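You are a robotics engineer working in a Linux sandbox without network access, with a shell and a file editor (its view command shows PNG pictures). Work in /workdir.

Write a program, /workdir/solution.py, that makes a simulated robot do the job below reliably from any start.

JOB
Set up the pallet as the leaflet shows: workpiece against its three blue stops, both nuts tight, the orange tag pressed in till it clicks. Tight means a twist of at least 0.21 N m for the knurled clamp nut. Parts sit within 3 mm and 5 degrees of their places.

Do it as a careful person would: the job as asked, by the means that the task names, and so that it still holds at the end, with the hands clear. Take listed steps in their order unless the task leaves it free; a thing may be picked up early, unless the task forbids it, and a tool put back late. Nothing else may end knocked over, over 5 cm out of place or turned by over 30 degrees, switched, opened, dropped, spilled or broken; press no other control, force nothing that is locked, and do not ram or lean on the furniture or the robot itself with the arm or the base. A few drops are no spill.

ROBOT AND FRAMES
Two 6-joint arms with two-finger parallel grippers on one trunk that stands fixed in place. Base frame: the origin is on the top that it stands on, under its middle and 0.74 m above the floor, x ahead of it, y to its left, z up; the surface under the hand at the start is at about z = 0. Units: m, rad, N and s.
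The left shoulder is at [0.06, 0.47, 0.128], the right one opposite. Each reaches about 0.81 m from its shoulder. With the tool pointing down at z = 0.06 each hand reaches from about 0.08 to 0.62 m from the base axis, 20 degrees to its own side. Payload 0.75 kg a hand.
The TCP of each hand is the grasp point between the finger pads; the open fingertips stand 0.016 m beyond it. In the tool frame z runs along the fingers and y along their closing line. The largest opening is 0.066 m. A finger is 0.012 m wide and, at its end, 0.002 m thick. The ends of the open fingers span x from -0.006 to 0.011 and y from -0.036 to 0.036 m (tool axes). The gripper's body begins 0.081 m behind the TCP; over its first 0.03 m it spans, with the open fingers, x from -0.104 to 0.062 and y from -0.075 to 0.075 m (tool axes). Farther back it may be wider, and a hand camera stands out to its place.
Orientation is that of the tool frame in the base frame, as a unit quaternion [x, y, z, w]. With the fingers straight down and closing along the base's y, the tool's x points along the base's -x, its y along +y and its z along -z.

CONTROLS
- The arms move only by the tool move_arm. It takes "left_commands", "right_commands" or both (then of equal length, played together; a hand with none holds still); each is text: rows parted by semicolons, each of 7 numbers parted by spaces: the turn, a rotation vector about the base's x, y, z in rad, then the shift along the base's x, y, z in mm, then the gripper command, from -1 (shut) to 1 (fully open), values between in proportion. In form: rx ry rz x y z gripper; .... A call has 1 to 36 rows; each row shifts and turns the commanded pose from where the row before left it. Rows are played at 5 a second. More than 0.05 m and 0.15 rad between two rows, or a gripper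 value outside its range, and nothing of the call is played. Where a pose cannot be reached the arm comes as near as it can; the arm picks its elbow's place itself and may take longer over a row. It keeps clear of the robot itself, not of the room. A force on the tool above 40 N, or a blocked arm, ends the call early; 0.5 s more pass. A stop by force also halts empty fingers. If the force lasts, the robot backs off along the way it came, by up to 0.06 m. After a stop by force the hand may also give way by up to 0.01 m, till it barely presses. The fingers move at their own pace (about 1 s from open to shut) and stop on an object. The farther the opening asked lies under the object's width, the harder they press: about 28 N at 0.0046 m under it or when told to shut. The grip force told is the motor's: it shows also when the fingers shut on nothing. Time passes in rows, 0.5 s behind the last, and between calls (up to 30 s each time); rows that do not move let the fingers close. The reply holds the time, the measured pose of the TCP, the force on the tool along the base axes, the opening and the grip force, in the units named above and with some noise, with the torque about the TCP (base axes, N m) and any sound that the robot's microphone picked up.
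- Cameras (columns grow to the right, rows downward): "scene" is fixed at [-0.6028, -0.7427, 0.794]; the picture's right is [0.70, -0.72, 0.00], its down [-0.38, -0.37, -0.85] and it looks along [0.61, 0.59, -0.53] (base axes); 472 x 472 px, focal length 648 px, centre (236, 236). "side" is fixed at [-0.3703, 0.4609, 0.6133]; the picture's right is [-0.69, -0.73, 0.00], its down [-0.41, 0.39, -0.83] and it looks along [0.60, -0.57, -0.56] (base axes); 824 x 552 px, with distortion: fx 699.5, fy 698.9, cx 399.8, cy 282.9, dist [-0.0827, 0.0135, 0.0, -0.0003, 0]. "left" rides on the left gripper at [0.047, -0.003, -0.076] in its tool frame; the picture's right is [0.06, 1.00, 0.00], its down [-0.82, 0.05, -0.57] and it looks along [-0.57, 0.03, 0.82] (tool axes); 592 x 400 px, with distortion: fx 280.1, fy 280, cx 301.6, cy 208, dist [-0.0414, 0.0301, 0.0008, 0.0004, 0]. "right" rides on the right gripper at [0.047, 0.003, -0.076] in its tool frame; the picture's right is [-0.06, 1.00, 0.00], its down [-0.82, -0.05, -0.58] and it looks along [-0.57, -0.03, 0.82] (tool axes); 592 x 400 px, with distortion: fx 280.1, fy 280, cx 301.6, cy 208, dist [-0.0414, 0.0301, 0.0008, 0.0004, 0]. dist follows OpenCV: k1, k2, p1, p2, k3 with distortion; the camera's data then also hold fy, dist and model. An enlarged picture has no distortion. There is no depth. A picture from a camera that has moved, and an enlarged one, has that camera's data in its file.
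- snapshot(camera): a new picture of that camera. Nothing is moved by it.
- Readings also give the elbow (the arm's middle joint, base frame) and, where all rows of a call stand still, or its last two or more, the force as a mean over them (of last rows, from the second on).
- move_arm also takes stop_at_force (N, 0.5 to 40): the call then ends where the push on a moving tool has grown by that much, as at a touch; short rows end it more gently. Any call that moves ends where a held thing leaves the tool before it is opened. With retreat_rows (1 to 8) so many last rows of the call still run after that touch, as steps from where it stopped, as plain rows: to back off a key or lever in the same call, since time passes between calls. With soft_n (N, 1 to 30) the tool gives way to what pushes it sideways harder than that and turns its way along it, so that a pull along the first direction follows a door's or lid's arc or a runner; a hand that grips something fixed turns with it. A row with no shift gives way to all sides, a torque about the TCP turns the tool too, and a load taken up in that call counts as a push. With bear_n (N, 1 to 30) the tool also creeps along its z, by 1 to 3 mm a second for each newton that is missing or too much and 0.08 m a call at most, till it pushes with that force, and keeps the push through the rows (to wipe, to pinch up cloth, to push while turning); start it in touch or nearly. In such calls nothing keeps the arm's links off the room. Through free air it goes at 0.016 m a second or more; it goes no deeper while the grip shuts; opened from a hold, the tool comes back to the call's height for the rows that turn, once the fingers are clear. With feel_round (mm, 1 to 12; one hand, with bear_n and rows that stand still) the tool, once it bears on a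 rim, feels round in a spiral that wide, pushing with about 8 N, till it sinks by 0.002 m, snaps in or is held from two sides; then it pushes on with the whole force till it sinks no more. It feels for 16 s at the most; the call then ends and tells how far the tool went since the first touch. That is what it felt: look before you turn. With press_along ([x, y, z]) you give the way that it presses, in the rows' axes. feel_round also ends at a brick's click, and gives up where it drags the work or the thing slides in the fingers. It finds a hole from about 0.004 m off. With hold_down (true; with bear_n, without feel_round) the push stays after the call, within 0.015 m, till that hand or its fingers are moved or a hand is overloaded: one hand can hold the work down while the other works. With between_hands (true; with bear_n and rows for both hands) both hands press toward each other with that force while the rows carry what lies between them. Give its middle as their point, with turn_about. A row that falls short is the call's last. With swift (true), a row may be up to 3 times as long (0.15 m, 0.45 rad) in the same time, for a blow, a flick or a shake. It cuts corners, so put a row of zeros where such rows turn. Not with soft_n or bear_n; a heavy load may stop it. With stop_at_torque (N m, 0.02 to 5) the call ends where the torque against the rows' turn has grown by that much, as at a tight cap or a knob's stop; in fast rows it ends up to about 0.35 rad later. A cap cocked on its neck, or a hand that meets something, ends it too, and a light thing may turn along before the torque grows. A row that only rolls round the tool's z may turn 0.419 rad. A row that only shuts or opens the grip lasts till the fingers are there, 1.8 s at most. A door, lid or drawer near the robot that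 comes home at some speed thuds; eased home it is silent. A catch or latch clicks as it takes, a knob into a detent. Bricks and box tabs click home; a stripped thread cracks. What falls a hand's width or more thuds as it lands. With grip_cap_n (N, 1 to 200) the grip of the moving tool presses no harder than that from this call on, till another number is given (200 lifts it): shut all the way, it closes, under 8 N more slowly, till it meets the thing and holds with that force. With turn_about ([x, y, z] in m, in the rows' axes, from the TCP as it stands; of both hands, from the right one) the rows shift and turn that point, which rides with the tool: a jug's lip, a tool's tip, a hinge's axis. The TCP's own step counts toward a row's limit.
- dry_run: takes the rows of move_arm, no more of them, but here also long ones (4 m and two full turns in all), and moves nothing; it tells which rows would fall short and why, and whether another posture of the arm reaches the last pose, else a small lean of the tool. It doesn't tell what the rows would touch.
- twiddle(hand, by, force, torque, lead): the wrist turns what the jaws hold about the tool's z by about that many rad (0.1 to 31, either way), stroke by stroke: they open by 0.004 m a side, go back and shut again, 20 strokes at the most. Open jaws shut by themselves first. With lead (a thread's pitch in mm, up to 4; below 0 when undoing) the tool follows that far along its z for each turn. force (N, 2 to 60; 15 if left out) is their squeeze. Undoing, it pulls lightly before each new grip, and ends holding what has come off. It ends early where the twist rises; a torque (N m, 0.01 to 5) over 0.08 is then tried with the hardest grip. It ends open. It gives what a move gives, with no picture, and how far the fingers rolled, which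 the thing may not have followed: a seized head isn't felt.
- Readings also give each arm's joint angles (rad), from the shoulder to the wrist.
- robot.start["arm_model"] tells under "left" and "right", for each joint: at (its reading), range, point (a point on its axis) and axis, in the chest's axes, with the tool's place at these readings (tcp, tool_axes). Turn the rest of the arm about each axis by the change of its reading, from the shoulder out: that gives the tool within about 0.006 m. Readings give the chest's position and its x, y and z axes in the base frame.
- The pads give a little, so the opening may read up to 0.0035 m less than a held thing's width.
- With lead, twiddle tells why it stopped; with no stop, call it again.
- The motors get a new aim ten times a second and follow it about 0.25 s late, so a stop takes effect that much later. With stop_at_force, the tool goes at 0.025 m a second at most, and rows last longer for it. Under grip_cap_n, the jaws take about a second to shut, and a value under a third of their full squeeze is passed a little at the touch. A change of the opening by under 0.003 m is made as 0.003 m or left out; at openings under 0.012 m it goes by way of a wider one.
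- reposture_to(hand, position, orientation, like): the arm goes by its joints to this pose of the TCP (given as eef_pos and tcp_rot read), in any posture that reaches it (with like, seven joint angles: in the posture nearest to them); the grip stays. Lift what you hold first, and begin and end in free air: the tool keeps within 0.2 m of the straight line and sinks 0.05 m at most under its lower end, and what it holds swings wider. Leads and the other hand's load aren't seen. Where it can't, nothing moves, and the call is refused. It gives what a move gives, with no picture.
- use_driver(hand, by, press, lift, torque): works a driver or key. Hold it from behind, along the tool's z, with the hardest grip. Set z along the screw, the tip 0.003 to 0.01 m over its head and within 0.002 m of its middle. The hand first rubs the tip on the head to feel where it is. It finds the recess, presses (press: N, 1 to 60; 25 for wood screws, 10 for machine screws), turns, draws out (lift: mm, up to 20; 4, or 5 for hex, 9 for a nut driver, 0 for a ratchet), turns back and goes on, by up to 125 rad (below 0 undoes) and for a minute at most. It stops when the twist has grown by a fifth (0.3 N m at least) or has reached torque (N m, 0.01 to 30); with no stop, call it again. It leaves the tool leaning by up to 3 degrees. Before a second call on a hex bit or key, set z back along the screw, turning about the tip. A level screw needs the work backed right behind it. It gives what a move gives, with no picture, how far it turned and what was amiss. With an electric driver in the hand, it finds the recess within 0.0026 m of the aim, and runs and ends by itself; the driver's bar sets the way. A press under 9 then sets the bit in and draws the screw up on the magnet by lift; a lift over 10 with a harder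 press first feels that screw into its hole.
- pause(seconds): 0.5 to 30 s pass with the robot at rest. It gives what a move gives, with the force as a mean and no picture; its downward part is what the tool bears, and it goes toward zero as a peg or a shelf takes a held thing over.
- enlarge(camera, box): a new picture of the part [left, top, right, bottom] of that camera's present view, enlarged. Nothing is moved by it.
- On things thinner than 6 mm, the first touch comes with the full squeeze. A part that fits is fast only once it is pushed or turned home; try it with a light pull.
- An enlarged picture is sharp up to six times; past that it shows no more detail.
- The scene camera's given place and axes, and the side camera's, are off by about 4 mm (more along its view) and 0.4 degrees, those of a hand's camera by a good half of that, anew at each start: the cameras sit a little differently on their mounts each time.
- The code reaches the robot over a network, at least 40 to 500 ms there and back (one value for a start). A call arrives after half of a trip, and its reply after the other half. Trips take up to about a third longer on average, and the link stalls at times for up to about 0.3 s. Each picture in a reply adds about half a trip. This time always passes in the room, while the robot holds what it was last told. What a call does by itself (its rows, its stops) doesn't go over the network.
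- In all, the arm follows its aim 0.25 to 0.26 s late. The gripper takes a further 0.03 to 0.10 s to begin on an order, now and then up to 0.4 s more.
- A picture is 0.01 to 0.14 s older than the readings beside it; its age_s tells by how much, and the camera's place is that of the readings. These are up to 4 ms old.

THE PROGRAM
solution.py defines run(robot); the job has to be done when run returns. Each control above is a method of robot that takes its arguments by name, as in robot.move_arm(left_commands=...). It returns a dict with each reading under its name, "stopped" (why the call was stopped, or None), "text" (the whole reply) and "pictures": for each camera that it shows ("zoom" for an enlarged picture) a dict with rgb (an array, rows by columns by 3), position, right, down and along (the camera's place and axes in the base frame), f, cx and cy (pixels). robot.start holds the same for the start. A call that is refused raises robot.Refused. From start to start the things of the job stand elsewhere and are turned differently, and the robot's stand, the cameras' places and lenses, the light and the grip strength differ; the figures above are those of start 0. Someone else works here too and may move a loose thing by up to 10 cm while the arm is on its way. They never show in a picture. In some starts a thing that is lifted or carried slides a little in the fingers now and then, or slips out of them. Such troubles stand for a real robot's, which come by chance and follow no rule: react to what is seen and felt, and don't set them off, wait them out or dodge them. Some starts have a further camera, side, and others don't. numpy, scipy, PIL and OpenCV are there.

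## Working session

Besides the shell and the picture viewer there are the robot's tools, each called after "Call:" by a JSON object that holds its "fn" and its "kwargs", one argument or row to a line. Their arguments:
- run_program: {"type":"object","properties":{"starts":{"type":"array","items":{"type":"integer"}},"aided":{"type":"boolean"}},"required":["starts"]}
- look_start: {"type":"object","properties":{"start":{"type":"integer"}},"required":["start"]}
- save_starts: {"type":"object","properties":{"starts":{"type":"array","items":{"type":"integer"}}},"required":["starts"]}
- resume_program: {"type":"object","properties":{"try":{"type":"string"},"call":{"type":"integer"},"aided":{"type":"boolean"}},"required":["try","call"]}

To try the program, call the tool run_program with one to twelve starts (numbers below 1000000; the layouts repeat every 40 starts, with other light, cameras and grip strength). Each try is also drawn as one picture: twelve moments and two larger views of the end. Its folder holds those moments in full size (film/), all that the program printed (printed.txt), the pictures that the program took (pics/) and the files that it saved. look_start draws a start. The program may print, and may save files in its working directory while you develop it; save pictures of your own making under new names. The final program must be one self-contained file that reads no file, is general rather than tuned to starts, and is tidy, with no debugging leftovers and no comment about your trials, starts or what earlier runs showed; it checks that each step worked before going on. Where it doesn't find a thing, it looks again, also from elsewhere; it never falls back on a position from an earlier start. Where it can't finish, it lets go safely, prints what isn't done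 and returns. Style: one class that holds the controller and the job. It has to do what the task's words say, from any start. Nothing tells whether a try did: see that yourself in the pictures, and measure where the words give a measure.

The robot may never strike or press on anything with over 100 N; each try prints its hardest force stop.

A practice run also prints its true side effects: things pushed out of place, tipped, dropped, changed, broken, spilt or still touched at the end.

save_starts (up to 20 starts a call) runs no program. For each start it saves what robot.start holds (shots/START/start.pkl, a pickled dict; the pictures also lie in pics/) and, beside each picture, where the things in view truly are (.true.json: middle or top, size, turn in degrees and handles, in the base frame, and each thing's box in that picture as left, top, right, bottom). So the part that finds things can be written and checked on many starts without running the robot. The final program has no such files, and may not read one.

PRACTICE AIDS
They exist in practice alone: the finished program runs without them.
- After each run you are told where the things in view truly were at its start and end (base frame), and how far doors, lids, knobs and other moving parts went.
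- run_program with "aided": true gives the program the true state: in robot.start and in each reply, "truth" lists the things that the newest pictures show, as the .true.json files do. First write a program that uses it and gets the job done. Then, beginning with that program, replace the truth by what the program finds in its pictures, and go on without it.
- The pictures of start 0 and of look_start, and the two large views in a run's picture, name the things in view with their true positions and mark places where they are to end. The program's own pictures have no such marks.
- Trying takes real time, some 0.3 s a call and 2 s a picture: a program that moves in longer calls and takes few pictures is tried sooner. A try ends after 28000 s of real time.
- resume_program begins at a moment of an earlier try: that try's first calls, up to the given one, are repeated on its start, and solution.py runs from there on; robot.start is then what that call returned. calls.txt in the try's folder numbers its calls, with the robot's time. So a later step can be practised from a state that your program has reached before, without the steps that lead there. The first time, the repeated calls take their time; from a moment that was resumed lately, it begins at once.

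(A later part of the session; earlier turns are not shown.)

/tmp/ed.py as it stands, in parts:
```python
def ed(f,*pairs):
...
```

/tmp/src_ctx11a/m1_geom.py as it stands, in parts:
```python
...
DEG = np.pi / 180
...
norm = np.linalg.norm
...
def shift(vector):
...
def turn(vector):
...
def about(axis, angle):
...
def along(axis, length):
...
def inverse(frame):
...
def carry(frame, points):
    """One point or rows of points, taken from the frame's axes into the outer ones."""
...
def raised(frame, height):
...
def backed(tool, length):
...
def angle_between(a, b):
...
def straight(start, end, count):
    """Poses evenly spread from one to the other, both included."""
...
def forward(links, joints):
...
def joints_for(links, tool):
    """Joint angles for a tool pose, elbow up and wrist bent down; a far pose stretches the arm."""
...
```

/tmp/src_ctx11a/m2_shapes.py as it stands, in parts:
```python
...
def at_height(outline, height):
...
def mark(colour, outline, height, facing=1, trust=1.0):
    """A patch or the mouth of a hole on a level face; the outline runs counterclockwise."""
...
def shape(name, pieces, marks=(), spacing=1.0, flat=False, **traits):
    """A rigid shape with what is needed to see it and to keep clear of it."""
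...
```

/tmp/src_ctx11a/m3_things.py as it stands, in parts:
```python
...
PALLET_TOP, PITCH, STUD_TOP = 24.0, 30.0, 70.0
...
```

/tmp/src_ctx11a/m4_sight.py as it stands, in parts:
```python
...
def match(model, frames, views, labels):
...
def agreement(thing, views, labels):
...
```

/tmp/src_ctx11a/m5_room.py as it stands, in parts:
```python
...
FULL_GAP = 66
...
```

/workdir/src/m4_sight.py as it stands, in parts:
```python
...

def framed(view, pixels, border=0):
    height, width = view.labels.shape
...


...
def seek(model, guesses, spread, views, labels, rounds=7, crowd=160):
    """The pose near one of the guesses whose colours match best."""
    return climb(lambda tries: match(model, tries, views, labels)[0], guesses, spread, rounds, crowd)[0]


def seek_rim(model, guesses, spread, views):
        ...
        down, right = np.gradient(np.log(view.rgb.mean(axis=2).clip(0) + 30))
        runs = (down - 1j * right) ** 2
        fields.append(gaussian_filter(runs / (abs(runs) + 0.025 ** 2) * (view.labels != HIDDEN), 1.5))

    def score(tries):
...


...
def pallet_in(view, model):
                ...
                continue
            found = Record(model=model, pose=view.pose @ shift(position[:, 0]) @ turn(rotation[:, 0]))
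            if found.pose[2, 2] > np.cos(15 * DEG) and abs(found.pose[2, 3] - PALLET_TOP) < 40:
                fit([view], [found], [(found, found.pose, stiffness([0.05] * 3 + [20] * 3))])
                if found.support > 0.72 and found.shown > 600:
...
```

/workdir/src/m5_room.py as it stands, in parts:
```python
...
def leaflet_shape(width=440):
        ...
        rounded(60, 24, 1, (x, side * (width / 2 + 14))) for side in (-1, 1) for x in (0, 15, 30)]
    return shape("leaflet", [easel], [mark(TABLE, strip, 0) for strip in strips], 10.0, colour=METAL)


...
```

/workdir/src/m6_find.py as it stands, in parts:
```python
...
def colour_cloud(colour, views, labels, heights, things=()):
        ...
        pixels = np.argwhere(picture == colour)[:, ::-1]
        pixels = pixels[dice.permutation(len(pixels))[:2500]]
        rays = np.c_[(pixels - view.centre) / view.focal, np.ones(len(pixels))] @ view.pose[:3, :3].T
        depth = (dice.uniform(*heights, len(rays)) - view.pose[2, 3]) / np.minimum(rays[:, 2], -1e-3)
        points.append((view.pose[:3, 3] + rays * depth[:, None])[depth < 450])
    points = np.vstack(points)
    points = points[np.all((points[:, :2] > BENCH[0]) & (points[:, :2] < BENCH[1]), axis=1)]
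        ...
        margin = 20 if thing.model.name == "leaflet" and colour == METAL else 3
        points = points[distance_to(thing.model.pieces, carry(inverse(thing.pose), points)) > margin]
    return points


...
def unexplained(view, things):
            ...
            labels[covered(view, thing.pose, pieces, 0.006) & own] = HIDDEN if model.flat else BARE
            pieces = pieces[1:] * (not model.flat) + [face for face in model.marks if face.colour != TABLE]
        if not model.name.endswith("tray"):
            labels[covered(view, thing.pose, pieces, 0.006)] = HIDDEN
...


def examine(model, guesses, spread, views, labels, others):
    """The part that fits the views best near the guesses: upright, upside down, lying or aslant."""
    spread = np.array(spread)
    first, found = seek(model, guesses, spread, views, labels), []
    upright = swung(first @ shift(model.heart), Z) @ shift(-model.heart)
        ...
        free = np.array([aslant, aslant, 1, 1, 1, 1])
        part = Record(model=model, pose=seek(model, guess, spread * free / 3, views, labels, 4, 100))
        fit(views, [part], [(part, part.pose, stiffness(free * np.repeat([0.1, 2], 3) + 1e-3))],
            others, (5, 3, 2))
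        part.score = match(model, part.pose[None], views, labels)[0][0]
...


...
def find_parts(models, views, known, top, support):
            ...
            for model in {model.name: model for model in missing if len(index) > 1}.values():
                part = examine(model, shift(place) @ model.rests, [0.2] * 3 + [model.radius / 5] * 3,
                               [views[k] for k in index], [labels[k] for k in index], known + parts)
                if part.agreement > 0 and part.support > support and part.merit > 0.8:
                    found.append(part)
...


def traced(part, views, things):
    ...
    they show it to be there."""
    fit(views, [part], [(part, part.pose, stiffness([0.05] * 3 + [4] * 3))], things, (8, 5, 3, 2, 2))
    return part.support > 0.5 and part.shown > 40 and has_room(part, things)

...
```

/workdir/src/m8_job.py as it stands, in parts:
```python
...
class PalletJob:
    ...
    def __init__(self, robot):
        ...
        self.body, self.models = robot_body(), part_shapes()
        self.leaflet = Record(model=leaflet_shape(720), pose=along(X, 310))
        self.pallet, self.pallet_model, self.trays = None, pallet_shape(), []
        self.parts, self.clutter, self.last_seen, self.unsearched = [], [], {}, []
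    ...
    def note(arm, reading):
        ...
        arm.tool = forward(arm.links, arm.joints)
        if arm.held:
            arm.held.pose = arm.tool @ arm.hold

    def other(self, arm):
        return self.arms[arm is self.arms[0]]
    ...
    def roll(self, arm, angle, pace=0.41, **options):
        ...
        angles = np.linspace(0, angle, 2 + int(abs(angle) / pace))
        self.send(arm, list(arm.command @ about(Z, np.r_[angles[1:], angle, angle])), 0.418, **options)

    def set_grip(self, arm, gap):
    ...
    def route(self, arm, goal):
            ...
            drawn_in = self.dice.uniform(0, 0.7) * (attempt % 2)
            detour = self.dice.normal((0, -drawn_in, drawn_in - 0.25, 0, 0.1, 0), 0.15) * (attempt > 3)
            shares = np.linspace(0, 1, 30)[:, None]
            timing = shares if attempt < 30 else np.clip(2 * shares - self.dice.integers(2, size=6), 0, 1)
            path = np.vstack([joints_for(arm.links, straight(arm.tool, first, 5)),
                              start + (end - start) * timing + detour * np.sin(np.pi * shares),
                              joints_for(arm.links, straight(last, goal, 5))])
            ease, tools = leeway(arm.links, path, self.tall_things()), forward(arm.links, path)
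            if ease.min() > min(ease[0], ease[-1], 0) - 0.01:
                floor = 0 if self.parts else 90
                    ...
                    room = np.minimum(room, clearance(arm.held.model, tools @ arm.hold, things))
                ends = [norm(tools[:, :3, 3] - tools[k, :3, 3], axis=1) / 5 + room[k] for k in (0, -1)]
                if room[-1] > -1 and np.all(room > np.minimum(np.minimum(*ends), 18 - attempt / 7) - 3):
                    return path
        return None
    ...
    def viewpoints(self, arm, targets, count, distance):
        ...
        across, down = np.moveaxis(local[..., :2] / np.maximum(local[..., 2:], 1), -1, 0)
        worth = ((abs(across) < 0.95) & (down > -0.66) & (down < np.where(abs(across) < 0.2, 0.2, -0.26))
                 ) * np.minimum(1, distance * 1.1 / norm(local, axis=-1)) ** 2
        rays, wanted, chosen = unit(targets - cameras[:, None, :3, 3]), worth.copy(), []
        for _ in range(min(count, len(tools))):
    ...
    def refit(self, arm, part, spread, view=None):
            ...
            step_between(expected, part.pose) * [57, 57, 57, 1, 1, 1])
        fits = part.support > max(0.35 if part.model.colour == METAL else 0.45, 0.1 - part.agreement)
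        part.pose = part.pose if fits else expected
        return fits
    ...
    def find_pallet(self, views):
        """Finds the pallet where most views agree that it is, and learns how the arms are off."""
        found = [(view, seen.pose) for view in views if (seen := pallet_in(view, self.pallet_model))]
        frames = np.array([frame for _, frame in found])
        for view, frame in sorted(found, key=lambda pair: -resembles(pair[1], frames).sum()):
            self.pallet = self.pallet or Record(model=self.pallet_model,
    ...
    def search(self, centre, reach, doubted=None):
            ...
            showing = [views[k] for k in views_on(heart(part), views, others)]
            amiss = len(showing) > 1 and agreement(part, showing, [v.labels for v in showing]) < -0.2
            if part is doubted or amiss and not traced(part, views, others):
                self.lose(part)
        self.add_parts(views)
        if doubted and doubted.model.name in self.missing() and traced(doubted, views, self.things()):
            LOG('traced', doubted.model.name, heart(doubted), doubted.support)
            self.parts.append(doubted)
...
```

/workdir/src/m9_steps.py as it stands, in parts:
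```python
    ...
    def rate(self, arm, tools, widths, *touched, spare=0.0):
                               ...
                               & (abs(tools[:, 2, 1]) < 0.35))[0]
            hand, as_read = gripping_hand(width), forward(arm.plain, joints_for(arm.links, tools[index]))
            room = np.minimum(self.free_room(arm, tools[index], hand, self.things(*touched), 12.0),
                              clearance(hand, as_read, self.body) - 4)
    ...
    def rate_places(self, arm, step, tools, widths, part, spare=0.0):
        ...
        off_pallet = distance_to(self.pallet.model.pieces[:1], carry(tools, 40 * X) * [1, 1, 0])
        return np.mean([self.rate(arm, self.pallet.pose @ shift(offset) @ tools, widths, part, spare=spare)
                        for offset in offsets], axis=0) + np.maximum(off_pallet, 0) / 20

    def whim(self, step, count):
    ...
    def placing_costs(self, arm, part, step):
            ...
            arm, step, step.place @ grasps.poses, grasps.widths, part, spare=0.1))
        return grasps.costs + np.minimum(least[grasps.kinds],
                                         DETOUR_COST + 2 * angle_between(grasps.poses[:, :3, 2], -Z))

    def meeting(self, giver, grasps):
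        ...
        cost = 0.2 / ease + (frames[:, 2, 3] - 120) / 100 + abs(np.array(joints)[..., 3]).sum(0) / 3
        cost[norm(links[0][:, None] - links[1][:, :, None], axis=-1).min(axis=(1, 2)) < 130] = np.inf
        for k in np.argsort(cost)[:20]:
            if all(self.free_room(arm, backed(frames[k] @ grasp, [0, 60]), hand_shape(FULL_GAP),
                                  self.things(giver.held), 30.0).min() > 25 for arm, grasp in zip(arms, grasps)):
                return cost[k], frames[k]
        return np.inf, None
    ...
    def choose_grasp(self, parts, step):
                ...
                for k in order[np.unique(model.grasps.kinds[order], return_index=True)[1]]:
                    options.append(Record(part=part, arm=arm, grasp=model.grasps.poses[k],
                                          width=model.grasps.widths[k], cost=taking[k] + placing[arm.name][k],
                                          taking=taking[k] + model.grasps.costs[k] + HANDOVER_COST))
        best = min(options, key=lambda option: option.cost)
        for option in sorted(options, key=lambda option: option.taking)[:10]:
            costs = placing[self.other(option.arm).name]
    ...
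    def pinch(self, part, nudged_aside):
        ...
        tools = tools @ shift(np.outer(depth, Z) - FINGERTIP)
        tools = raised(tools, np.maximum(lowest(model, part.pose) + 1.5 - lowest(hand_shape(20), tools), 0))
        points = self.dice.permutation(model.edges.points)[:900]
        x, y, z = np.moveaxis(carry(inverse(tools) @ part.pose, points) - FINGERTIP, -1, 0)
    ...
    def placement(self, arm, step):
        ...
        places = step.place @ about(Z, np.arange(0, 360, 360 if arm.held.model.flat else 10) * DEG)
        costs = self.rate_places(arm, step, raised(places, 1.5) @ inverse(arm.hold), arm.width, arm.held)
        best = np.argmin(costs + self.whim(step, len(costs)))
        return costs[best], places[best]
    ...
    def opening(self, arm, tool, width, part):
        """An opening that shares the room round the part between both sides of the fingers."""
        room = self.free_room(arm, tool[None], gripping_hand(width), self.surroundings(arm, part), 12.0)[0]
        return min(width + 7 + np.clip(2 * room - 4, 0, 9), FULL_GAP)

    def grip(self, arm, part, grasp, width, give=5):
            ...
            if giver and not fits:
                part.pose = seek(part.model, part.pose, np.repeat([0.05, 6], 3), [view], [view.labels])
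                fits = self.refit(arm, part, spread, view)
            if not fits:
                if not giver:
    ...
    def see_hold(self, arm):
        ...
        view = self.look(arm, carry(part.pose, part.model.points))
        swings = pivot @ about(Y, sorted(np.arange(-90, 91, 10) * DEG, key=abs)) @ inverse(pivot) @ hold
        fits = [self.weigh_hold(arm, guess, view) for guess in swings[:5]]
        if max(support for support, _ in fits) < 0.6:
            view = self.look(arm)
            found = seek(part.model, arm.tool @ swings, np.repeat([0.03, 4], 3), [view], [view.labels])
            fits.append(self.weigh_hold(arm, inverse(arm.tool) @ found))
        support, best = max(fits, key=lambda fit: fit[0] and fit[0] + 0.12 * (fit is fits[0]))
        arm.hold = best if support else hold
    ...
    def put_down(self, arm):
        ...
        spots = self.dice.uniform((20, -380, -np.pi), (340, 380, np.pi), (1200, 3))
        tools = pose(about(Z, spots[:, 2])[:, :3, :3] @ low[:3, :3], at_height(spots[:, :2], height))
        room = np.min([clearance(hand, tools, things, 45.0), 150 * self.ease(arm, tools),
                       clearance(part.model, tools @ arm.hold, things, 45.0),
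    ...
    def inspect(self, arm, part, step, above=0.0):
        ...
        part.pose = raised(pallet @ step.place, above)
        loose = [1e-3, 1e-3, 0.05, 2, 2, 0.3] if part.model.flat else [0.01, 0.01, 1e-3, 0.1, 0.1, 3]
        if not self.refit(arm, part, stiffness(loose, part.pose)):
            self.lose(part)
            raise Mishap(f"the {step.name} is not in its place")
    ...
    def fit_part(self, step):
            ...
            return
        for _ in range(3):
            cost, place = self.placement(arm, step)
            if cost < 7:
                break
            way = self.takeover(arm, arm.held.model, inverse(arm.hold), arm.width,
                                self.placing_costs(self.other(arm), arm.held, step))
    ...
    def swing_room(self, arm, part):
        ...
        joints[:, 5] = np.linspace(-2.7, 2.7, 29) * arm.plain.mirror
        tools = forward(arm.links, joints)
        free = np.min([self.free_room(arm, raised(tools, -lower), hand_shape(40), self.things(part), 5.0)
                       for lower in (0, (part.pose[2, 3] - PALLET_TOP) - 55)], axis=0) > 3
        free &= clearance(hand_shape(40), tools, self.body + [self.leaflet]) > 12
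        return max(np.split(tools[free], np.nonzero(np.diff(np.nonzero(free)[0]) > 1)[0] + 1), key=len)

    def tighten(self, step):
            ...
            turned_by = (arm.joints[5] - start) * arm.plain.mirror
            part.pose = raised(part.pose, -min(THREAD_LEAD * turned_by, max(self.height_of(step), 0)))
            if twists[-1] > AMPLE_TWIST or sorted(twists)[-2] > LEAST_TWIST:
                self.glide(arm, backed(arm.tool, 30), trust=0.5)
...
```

```bash
cd /workdir && cat dev/ed.py && cat > /tmp/e1.py <<'EOF'
exec(open('/workdir/dev/ed.py').read())
ed('m4_sight',
'''    return climb(lambda tries: match(model, tries, views, labels)[0], guesses, spread, rounds, crowd)[0]
''','''    return climb(lambda tries: match(model, tries, views, labels)[0], guesses, spread, rounds,
                 crowd)[0]
''',
'''        runs = (down - 1j * right) ** 2
        fields.append(gaussian_filter(runs / (abs(runs) + 0.025 ** 2) * (view.labels != HIDDEN), 1.5))
''','''        runs = (down - 1j * right) ** 2 * (view.labels != HIDDEN)
        fields.append(gaussian_filter(runs / (abs(runs) + 0.025 ** 2), 1.5))
''',
'''            found = Record(model=model, pose=view.pose @ shift(position[:, 0]) @ turn(rotation[:, 0]))
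''','''            found = Record(model=model,
                           pose=view.pose @ shift(position[:, 0]) @ turn(rotation[:, 0]))
''',
'''def framed(view, pixels, border=0):''',
'''def rays_through(view, pixels):
    """The step along each pixel's ray that takes it one unit of depth from the camera."""
    return np.c_[(pixels - view.centre) / view.focal, np.ones(len(pixels))] @ view.pose[:3, :3].T


def framed(view, pixels, border=0):''',
'''    rays = np.c_[(pixels - view.centre) / view.focal, np.ones(len(pixels))] @ view.pose[:3, :3].T
    depth = (PALLET_TOP''','''    rays = rays_through(view, pixels)
    depth = (PALLET_TOP''')
ed('m5_room',
'''    return shape("leaflet", [easel], [mark(TABLE, strip, 0) for strip in strips], 10.0, colour=METAL)
''','''    bench = [mark(TABLE, strip, 0) for strip in strips]
    return shape("leaflet", [easel], bench, 10.0, colour=METAL)
''')
ed('m6_find',
'''        pixels = pixels[dice.permutation(len(pixels))[:2500]]
        rays = np.c_[(pixels - view.centre) / view.focal, np.ones(len(pixels))] @ view.pose[:3, :3].T
        depth = (dice.uniform(*heights, len(rays)) - view.pose[2, 3]) / np.minimum(rays[:, 2], -1e-3)
        points.append((view.pose[:3, 3] + rays * depth[:, None])[depth < 450])
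''','''        eye, rays = view.pose[:3, 3], rays_through(view, pixels[dice.permutation(len(pixels))[:2500]])
        depth = (dice.uniform(*heights, len(rays)) - eye[2]) / np.minimum(rays[:, 2], -1e-3)
        points.append((eye + rays * depth[:, None])[depth < 450])
'''.replace('''        eye, rays = view.pose[:3, 3], rays_through(view, pixels[dice.permutation(len(pixels))[:2500]])
''','''        pixels = pixels[dice.permutation(len(pixels))[:2500]]
        eye, rays = view.pose[:3, 3], rays_through(view, pixels)
'''),
'''        points = points[distance_to(thing.model.pieces, carry(inverse(thing.pose), points)) > margin]
''','''        gaps = distance_to(thing.model.pieces, carry(inverse(thing.pose), points))
        points = points[gaps > margin]
''',
'''            pieces = pieces[1:] * (not model.flat) + [face for face in model.marks if face.colour != TABLE]
''','''            marks = [face for face in model.marks if face.colour != TABLE]
            pieces = marks if model.flat else pieces[1:] + marks
''',
'''        part = Record(model=model, pose=seek(model, guess, spread * free / 3, views, labels, 4, 100))
''','''        part = Record(model=model,
                      pose=seek(model, guess, spread * free / 3, views, labels, 4, 100))
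''',
'''                part = examine(model, shift(place) @ model.rests, [0.2] * 3 + [model.radius / 5] * 3,
                               [views[k] for k in index], [labels[k] for k in index], known + parts)
''','''                spread = np.repeat([0.2, model.radius / 5], 3)
                part = examine(model, shift(place) @ model.rests, spread, [views[k] for k in index],
                               [labels[k] for k in index], known + parts)
''',
'''    spread = np.array(spread)
    first, found''','''    first, found''',
'''    fit(views, [part], [(part, part.pose, stiffness([0.05] * 3 + [4] * 3))], things, (8, 5, 3, 2, 2))
''','''    firmness = stiffness([0.05] * 3 + [4] * 3)
    fit(views, [part], [(part, part.pose, firmness)], things, (8, 5, 3, 2, 2))
''')
ed('m8_job',
'''        self.leaflet = Record(model=leaflet_shape(720), pose=along(X, 310))
''','''        # Till the easel is found, the whole back of the bench is kept clear of.
        self.leaflet = Record(model=leaflet_shape(720), pose=along(X, 310))
''',
'''        self.send(arm, list(arm.command @ about(Z, np.r_[angles[1:], angle, angle])), 0.418, **options)
''','''        commands = arm.command @ about(Z, np.r_[angles[1:], angle, angle])
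        self.send(arm, list(commands), 0.418, **options)
''',
'''            detour = self.dice.normal((0, -drawn_in, drawn_in - 0.25, 0, 0.1, 0), 0.15) * (attempt > 3)
            shares = np.linspace(0, 1, 30)[:, None]
            timing = shares if attempt < 30 else np.clip(2 * shares - self.dice.integers(2, size=6), 0, 1)
            path = np.vstack([joints_for(arm.links, straight(arm.tool, first, 5)),
                              start + (end - start) * timing + detour * np.sin(np.pi * shares),
''','''            detour = self.dice.normal((0, -drawn_in, drawn_in - 0.25, 0, 0.1, 0), 0.15)
            timing = shares = np.linspace(0, 1, 30)[:, None]
            bulge = np.sin(np.pi * shares) * (attempt > 3)
            if attempt >= 30:
                timing = np.clip(2 * shares - self.dice.integers(2, size=6), 0, 1)
            path = np.vstack([joints_for(arm.links, straight(arm.tool, first, 5)),
                              start + (end - start) * timing + detour * bulge,
''',
'''                ends = [norm(tools[:, :3, 3] - tools[k, :3, 3], axis=1) / 5 + room[k] for k in (0, -1)]
                if room[-1] > -1 and np.all(room > np.minimum(np.minimum(*ends), 18 - attempt / 7) - 3):
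''','''                near_ends = np.minimum(*(norm((tools - tools[k])[:, :3, 3], axis=1) / 5 + room[k]
                                         for k in (0, -1)))
                if room[-1] > -1 and np.all(room > np.minimum(near_ends, 18 - attempt / 7) - 3):
''',
'''        worth = ((abs(across) < 0.95) & (down > -0.66) & (down < np.where(abs(across) < 0.2, 0.2, -0.26))
                 ) * np.minimum(1, distance * 1.1 / norm(local, axis=-1)) ** 2
''','''        above_fingers = down < np.where(abs(across) < 0.2, 0.2, -0.26)
        in_view = (abs(across) < 0.95) & (down > -0.66) & above_fingers
        worth = in_view * np.minimum(1, distance * 1.1 / norm(local, axis=-1)) ** 2
''',
'''        fits = part.support > max(0.35 if part.model.colour == METAL else 0.45, 0.1 - part.agreement)
''','''        least = 0.35 if part.model.colour == METAL else 0.45
        fits = part.support > max(least, 0.1 - part.agreement)
''',
'''        found = [(view, seen.pose) for view in views if (seen := pallet_in(view, self.pallet_model))]
''','''        found = [(view, seen.pose) for view in views
                 if (seen := pallet_in(view, self.pallet_model))]
''',
'''            amiss = len(showing) > 1 and agreement(part, showing, [v.labels for v in showing]) < -0.2
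''','''            labels = [view.labels for view in showing]
            amiss = len(showing) > 1 and agreement(part, showing, labels) < -0.2
''',
'''        if doubted and doubted.model.name in self.missing() and traced(doubted, views, self.things()):
''','''        unfound = doubted and doubted.model.name in self.missing()
        if unfound and traced(doubted, views, self.things()):
''')
ed('m9_steps',
'''            hand, as_read = gripping_hand(width), forward(arm.plain, joints_for(arm.links, tools[index]))
''','''            hand = gripping_hand(width)
            as_read = forward(arm.plain, joints_for(arm.links, tools[index]))
''',
'''        return np.mean([self.rate(arm, self.pallet.pose @ shift(offset) @ tools, widths, part, spare=spare)
                        for offset in offsets], axis=0) + np.maximum(off_pallet, 0) / 20
''','''        costs = [self.rate(arm, self.pallet.pose @ shift(offset) @ tools, widths, part, spare=spare)
                 for offset in offsets]
        return np.mean(costs, axis=0) + np.maximum(off_pallet, 0) / 20
''',
'''        return grasps.costs + np.minimum(least[grasps.kinds],
                                         DETOUR_COST + 2 * angle_between(grasps.poses[:, :3, 2], -Z))
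''','''        detour = DETOUR_COST + 2 * angle_between(grasps.poses[:, :3, 2], -Z)
        return grasps.costs + np.minimum(least[grasps.kinds], detour)
''',
'''        cost[norm(links[0][:, None] - links[1][:, :, None], axis=-1).min(axis=(1, 2)) < 130] = np.inf
        for k in np.argsort(cost)[:20]:
            if all(self.free_room(arm, backed(frames[k] @ grasp, [0, 60]), hand_shape(FULL_GAP),
                                  self.things(giver.held), 30.0).min() > 25 for arm, grasp in zip(arms, grasps)):
''','''        apart = norm(links[0][:, None] - links[1][:, :, None], axis=-1).min(axis=(1, 2))
        cost[apart < 130] = np.inf
        hand, things = hand_shape(FULL_GAP), self.things(giver.held)
        for k in np.argsort(cost)[:20]:
            room = [self.free_room(arm, backed(frames[k] @ grasp, [0, 60]), hand, things, 30.0)
                    for arm, grasp in zip(arms, grasps)]
            if np.min(room) > 25:
''',
'''                    options.append(Record(part=part, arm=arm, grasp=model.grasps.poses[k],
                                          width=model.grasps.widths[k], cost=taking[k] + placing[arm.name][k],
                                          taking=taking[k] + model.grasps.costs[k] + HANDOVER_COST))
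''','''                    options.append(Record(
                        part=part, arm=arm, grasp=model.grasps.poses[k],
                        width=model.grasps.widths[k], cost=taking[k] + placing[arm.name][k],
                        taking=taking[k] + model.grasps.costs[k] + HANDOVER_COST))
''',
'''        tools = raised(tools, np.maximum(lowest(model, part.pose) + 1.5 - lowest(hand_shape(20), tools), 0))
''','''        too_low = lowest(model, part.pose) + 1.5 - lowest(hand_shape(20), tools)
        tools = raised(tools, np.maximum(too_low, 0))
''',
'''        costs = self.rate_places(arm, step, raised(places, 1.5) @ inverse(arm.hold), arm.width, arm.held)
''','''        tools = raised(places, 1.5) @ inverse(arm.hold)
        costs = self.rate_places(arm, step, tools, arm.width, arm.held)
''',
'''        room = self.free_room(arm, tool[None], gripping_hand(width), self.surroundings(arm, part), 12.0)[0]
''','''        things = self.surroundings(arm, part)
        room = self.free_room(arm, tool[None], gripping_hand(width), things, 12.0)[0]
''',
'''                part.pose = seek(part.model, part.pose, np.repeat([0.05, 6], 3), [view], [view.labels])
''','''                part.pose = seek(part.model, part.pose, np.repeat([0.05, 6], 3), [view],
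                                 [view.labels])
''',
'''        swings = pivot @ about(Y, sorted(np.arange(-90, 91, 10) * DEG, key=abs)) @ inverse(pivot) @ hold
''','''        angles = sorted(np.arange(-90, 91, 10) * DEG, key=abs)
        swings = pivot @ about(Y, angles) @ inverse(pivot) @ hold
''',
'''            found = seek(part.model, arm.tool @ swings, np.repeat([0.03, 4], 3), [view], [view.labels])
''','''            found = seek(part.model, arm.tool @ swings, np.repeat([0.03, 4], 3), [view],
                         [view.labels])
''',
'''        tools = pose(about(Z, spots[:, 2])[:, :3, :3] @ low[:3, :3], at_height(spots[:, :2], height))
''','''        tools = pose((about(Z, spots[:, 2]) @ low)[:, :3, :3], at_height(spots[:, :2], height))
''',
'''        loose = [1e-3, 1e-3, 0.05, 2, 2, 0.3] if part.model.flat else [0.01, 0.01, 1e-3, 0.1, 0.1, 3]
        if not self.refit(arm, part, stiffness(loose, part.pose)):
''','''        sliding, sinking = [1e-3, 1e-3, 0.05, 2, 2, 0.3], [0.01, 0.01, 1e-3, 0.1, 0.1, 3]
        if not self.refit(arm, part, stiffness(sliding if part.model.flat else sinking, part.pose)):
''',
'''        tools = forward(arm.links, joints)
        free = np.min([self.free_room(arm, raised(tools, -lower), hand_shape(40), self.things(part), 5.0)
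                       for lower in (0, (part.pose[2, 3] - PALLET_TOP) - 55)], axis=0) > 3
        free &= clearance(hand_shape(40), tools, self.body + [self.leaflet]) > 12
        return max(np.split(tools[free], np.nonzero(np.diff(np.nonzero(free)[0]) > 1)[0] + 1), key=len)
''','''        tools, hand = forward(arm.links, joints), hand_shape(40)
        free = np.min([self.free_room(arm, raised(tools, -lower), hand, self.things(part), 5.0)
                       for lower in (0, (part.pose[2, 3] - PALLET_TOP) - 55)], axis=0) > 3
        free &= clearance(hand, tools, self.body + [self.leaflet]) > 12
        breaks = np.nonzero(np.diff(np.nonzero(free)[0]) > 1)[0] + 1
        return max(np.split(tools[free], breaks), key=len)
''',
'''            part.pose = raised(part.pose, -min(THREAD_LEAD * turned_by, max(self.height_of(step), 0)))
''','''            sunk = min(THREAD_LEAD * turned_by, max(self.height_of(step), 0))
            part.pose = raised(part.pose, -sunk)
''',
'''            if arm.held:
                self.attempt(self.put_down, arm)
            self.attempt(self.park, arm)
''','''            for _ in range(3):
                if arm.held:
                    self.attempt(self.put_down, arm)
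            self.attempt(self.park, arm)
''')
EOF
python3 /tmp/e1.py; python3 dev/final.py
```

```text
def ed(f,*pairs):
    p='/workdir/src/'+f; s=open(p).read()
    for a,b in zip(pairs[::2],pairs[1::2]):
        assert s.count(a)==1,(f,s.count(a),a); s=s.replace(a,b)
    open(p,'w').write(s)
def cut(f,start,end,new):
    p='/workdir/src/'+f; s=open(p).read(); assert s.count(start)==1,(start,s.count(start)); a=s.index(start); b=s.index(end,a+1) if end else len(s)
    open(p,'w').write(s[:a]+new+s[b:])
2067 lines
663 104 return climb(lambda tries: match(model, tries, views, labels)[0], guesses, spread, rounds, crowd)[0]
676 102 fields.append(gaussian_filter(runs / (abs(runs) + 0.025 ** 2) * (view.labels != HIDDEN), 1.5))
808 102 found = Record(model=model, pose=view.pose @ shift(position[:, 0]) @ turn(rotation[:, 0]))
862 101 return shape("leaflet", [easel], [mark(TABLE, strip, 0) for strip in strips], 10.0, colour=METAL)
954 101 rays = np.c_[(pixels - view.centre) / view.focal, np.ones(len(pixels))] @ view.pose[:3, :3].T
955 101 depth = (dice.uniform(*heights, len(rays)) - view.pose[2, 3]) / np.minimum(rays[:, 2], -1e-3)
961 101 points = points[distance_to(thing.model.pieces, carry(inverse(thing.pose), points)) > margin]
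1014 107 pieces = pieces[1:] * (not model.flat) + [face for face in model.marks if face.colour != TABLE]
1033 101 part = Record(model=model, pose=seek(model, guess, spread * free / 3, views, labels, 4, 100))
1071 101 part = examine(model, shift(place) @ model.rests, [0.2] * 3 + [model.radius / 5] * 3,
1087 101 fit(views, [part], [(part, part.pose, stiffness([0.05] * 3 + [4] * 3))], things, (8, 5, 3, 2, 2))
1288 103 self.send(arm, list(arm.command @ about(Z, np.r_[angles[1:], angle, angle])), 0.418, **options)
1302 103 detour = self.dice.normal((0, -drawn_in, drawn_in - 0.25, 0, 0.1, 0), 0.15) * (attempt > 3)
1304 106 timing = shares if attempt < 30 else np.clip(2 * shares - self.dice.integers(2, size=6), 0, 1)
1314 103 ends = [norm(tools[:, :3, 3] - tools[k, :3, 3], axis=1) / 5 + room[k] for k in (0, -1)]
1315 104 if room[-1] > -1 and np.all(room > np.minimum(np.minimum(*ends), 18 - attempt / 7) - 3):
1369 105 worth = ((abs(across) < 0.95) & (down > -0.66) & (down < np.where(abs(across) < 0.2, 0.2, -0.26))
1402 101 fits = part.support > max(0.35 if part.model.colour == METAL else 0.45, 0.1 - part.agreement)
1432 101 found = [(view, seen.pose) for view in views if (seen := pallet_in(view, self.pallet_model))]
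1484 101 amiss = len(showing) > 1 and agreement(part, showing, [v.labels for v in showing]) < -0.2
1488 102 if doubted and doubted.model.name in self.missing() and traced(doubted, views, self.things()):
1528 105 hand, as_read = gripping_hand(width), forward(arm.plain, joints_for(arm.links, tools[index]))
1545 107 return np.mean([self.rate(arm, self.pallet.pose @ shift(offset) @ tools, widths, part, spare=spare)
1560 101 DETOUR_COST + 2 * angle_between(grasps.poses[:, :3, 2], -Z))
1576 101 cost[norm(links[0][:, None] - links[1][:, :, None], axis=-1).min(axis=(1, 2)) < 130] = np.inf
1579 113 self.things(giver.held), 30.0).min() > 25 for arm, grasp in zip(arms, grasps)):
1615 110 width=model.grasps.widths[k], cost=taking[k] + placing[arm.name][k],
1642 108 tools = raised(tools, np.maximum(lowest(model, part.pose) + 1.5 - lowest(hand_shape(20), tools), 0))
1661 105 costs = self.rate_places(arm, step, raised(places, 1.5) @ inverse(arm.hold), arm.width, arm.held)
1678 107 room = self.free_room(arm, tool[None], gripping_hand(width), self.surroundings(arm, part), 12.0)[0]
1696 103 part.pose = seek(part.model, part.pose, np.repeat([0.05, 6], 3), [view], [view.labels])
1728 104 swings = pivot @ about(Y, sorted(np.arange(-90, 91, 10) * DEG, key=abs)) @ inverse(pivot) @ hold
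1732 103 found = seek(part.model, arm.tool @ swings, np.repeat([0.03, 4], 3), [view], [view.labels])
1797 101 tools = pose(about(Z, spots[:, 2])[:, :3, :3] @ low[:3, :3], at_height(spots[:, :2], height))
1876 101 loose = [1e-3, 1e-3, 0.05, 2, 2, 0.3] if part.model.flat else [0.01, 0.01, 1e-3, 0.1, 0.1, 3]
1922 105 free = np.min([self.free_room(arm, raised(tools, -lower), hand_shape(40), self.things(part), 5.0)
1925 103 return max(np.split(tools[free], np.nonzero(np.diff(np.nonzero(free)[0]) > 1)[0] + 1), key=len)
1949 102 part.pose = raised(part.pose, -min(THREAD_LEAD * turned_by, max(self.height_of(step), 0)))Traceback (most recent call last):
  File "/tmp/e1.py", line 2, in <module>
    ed('m4_sight',
    ~~^^^^^^^^^^^^
    '''    return climb(lambda tries: match(model, tries, views, labels)[0], guesses, spread, rounds, crowd)[0]
    ^^^^^^^^^^^^^^^^^^^^^^^^^^^^^^^^^^^^^^^^^^^^^^^^^^^^^^^^^^^^^^^^^^^^^^^^^^^^^^^^^^^^^^^^^^^^^^^^^^^^^^^^^^^
    ...<20 lines>...
        depth = (PALLET_TOP''','''    rays = rays_through(view, pixels)
        ^^^^^^^^^^^^^^^^^^^^^^^^^^^^^^^^^^^^^^^^^^^^^^^^^^^^^^^^^^^^^^^
        depth = (PALLET_TOP''')
        ^^^^^^^^^^^^^^^^^^^^^^^
  File "<string>", line 2, in ed
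FileNotFoundError: [Errno 2] No such file or directory: '/workdir/src/m4_sight'
```

```bash
cd /workdir && sed -i -E "s/^ed\('(m[0-9]_[a-z]+)',/ed('\1.py',/" /tmp/e1.py && python3 /tmp/e1.py; python3 dev/final.py; cat dev/mk.sh; cat dev/spy.py; cat dev/t_resume.py; cat dev/resurvey.py
```

```text
2104 lines
#!/bin/bash
# usage: mk.sh extra.py ...   -> solution.py
cd /workdir; cat src/m*.py "$@" > solution.py; python3 -c "import ast;ast.parse(open('solution.py').read())"


import pickle, time, os, sys, traceback
np.set_printoptions(precision=2,suppress=True,linewidth=250)
class Spy:
    """Development only: logs every call and reply."""
    def __init__(s, robot, base=0):
        s.robot, s.log, s.start, s.Refused, s.base, s.clock = robot, [], robot.start, robot.Refused, base, 0; SPY[:]=[s]
    def __getattr__(s, name):
        def call(**kw):
            if s.clock>CAP: raise KeyboardInterrupt('dev time cap')
            r = getattr(s.robot, name)(**kw); s.clock=r.get('clock',s.clock)
            s.log.append((name, kw, {a:b for a,b in r.items() if a!='pictures'}))
            if name not in('snapshot','enlarge') and extra(r): LOG('!!',extra(r))
            return r
        return call
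CAP=2700; SPY=[]; LOOKS=[]; TRACE=[]
def LOG(*a):
    if a[0]=='refit' and sys._getframe(2).f_code.co_name=='weigh_hold' and sys._getframe(3).f_code.co_name!='insert': return
    TRACE.append('%d t%.0f '%(SPY[0].base+len(SPY[0].log),SPY[0].clock)+' '.join(str(x).replace('\n','') for x in a))
    open('trace.txt','a').write(TRACE[-1]+'\n')
def slim(v):
    d={k:(x.name if k=='arm' else x) for k,x in vars(v).items() if k not in('rgb','labels')}
    return Record(**d)
class Pk(pickle.Pickler):
    def persistent_id(s,o): return o.name if isinstance(o,Record) and hasattr(o,'pieces') and o.name!='leaflet' and o.name!='robot' else None
class Un(pickle.Unpickler):
    def persistent_load(s,n): return s.M[n]
def MARK(job,tag=''):
    n=job.robot.base+len(job.robot.log); LOG('CP',tag)
    with open('cp%d.pkl'%n,'wb') as f: Pk(f).dump({k:v for k,v in vars(job).items() if k not in('robot','views','reply','body')})
def load_job(run,n,M=None):
    job=PalletJob.__new__(PalletJob); u=Un(open('/workdir/runs/%s/cp%d.pkl'%(run,n),'rb')); u.M=M or {**part_shapes(),'pallet':pallet_shape(),**{m.name:m for m in tray_shapes()}}
    job.clutter=[]; job.unsearched=[]; vars(job).update(u.load()); job.body=robot_body()
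    for a,b in zip(job.steps,STEPS): vars(a).update(vars(b))
    for a in job.arms: a.barred=getattr(a,"barred",[])
    return job
def restore(robot,run,n):
    job=load_job(run,n); job.robot=Spy(robot,n); return job
_look=PalletJob.look
def look(self,arm,points=None):
    v=_look(self,arm,points); LOOKS.append((self.robot.base+len(self.robot.log),slim(v),[(t.model.name,t.pose.copy()) for t in self.surroundings(arm)],arm.tool.copy(),arm.gap)); return v
PalletJob.look=look
_survey=PalletJob.survey
def survey(self): _survey(self); LOG('leaflet',self.leaflet.pose[:2,3],np.arctan2(self.leaflet.pose[1,0],self.leaflet.pose[0,0])/DEG,[len(a.sightings) for a in self.arms],len(self.parts)); MARK(self,'survey')
PalletJob.survey=survey
def dump(job): pickle.dump(dict(looks=LOOKS,calls=job.robot.log,base=job.robot.base),open('log.pkl','wb'))
def extra(r):
    return ' | '.join(l for l in r['text'].split('\n') if l and not l.startswith(('stops so far','left_','right_','chest','clock','left joints','right joints')))
def guarded(job,f):
    try: f()
    except BaseException: LOG(traceback.format_exc()[-900:].replace('\n','|')); print(traceback.format_exc()[-700:])
    finally: dump(job)
INJECT=0.0
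_travel=PalletJob.travel
def travel(self,arm,goal):
    """dev: now and then lets the held part fall on the way"""
    st=vars(self).setdefault('inject',Record(n=0,dice=np.random.default_rng(int(abs(self.pallet.pose[0,3])*1000) if self.pallet else 0),names=[]))
    if INJECT and arm.held and not self.other(arm).held and st.n<MAXDROPS and sys._getframe(1).f_code.co_name=='bring':
        name=arm.held.model.name
        if st.dice.random()<INJECT*WEIGHT.get(name,1)/(1+3*st.names.count(name)):
            path=self.route(arm,goal)
            if path is not None:
                T=forward(arm.links,path); d=np.r_[0,np.cumsum(norm(np.diff(T[:,:3,3],axis=0),axis=1))]
                k=max(2,np.searchsorted(d,d[-1]*st.dice.uniform(.45,1))+1); self.play(arm,path[:k]); st.n+=1; st.names.append(name)
                LOG('DROP',name,heart(arm.held),(inverse(self.pallet.pose)@arm.held.pose)[:3,3])
                self.set_grip(arm,min(arm.gap+10,66)); self.set_grip(arm,0)
                raise Mishap('injected: the held thing left the tool')
    return _travel(self,arm,goal)
PalletJob.travel=travel
MAXDROPS=5; WEIGHT={'workpiece':4,'washer':3,'nut':2,'strap':2,'tag':2}
def run(robot):
    if robot.start['clock']<1:
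        job=PalletJob(Spy(robot)); guarded(job,job.survey if SURVEY_ONLY else job.work); return
    run,n=min(RESUME,key=lambda r:abs(r[2]-robot.start['clock']))[:2]
    job=restore(robot,run,n); job.clicked=False; job.unsearched=getattr(job,'unsearched',[]); job.read(robot.start)
    for a in job.arms:
        if a.tints and abs(a.tints[0][0]-.76)<.12: a.tints=[t/TABLE_TINT*100 for t in a.tints]
    guarded(job,job.work)
exec(open('/workdir/dev/lib2.py').read())
def LOG(*a): pass
def check(run):
    J,V=survey_views(run); s=int(run.split('start')[1]); J.parts=[]; J.trays=[t for t in (find_tray(m,k,V) for m,k in zip(tray_shapes(),(1,-1))) if t]; t0=time.time(); J.add_parts(V); T=truth(s%40); errs=[]
    for p in J.parts:
        tt=[t for t in T if NAME.get(t['name'],t['name'])==p.model.name]
        if tt:
            c=carry(p.pose,p.model.centre); t=min(tt,key=lambda t:norm(np.array(t['centre'])*1000-c))
            e=norm(np.array(t['centre'])*1000-c); tl=angle_between(p.pose[:3,2],Z)/DEG
            if e>7 or abs(tl-t['tilt'])>12: errs.append('%s e%.0f tilt %.0f/%.0f s%.2f'%(p.model.name,e,tl,t['tilt'],p.support))
    print(run,len(J.trays),J.missing(),errs,'%.0fs'%(time.time()-t0),flush=True)
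for r in sys.argv[1:]: check(r)
```

```bash
cd /workdir && echo "SURVEY_ONLY=False; RESUME=[]" > /tmp/r.py; dev/mk.sh dev/spy.py /tmp/r.py dev/t_resume.py; ls runs | grep 038 | head -3; timeout 250 python3 dev/resurvey.py 038_start67 038_start74
```

```text
038_start67
038_start68
038_start69
038_start67 2 [] [] 10s
038_start74 2 [] ['heel post e8 tilt 0/0 s0.89'] 8s
```

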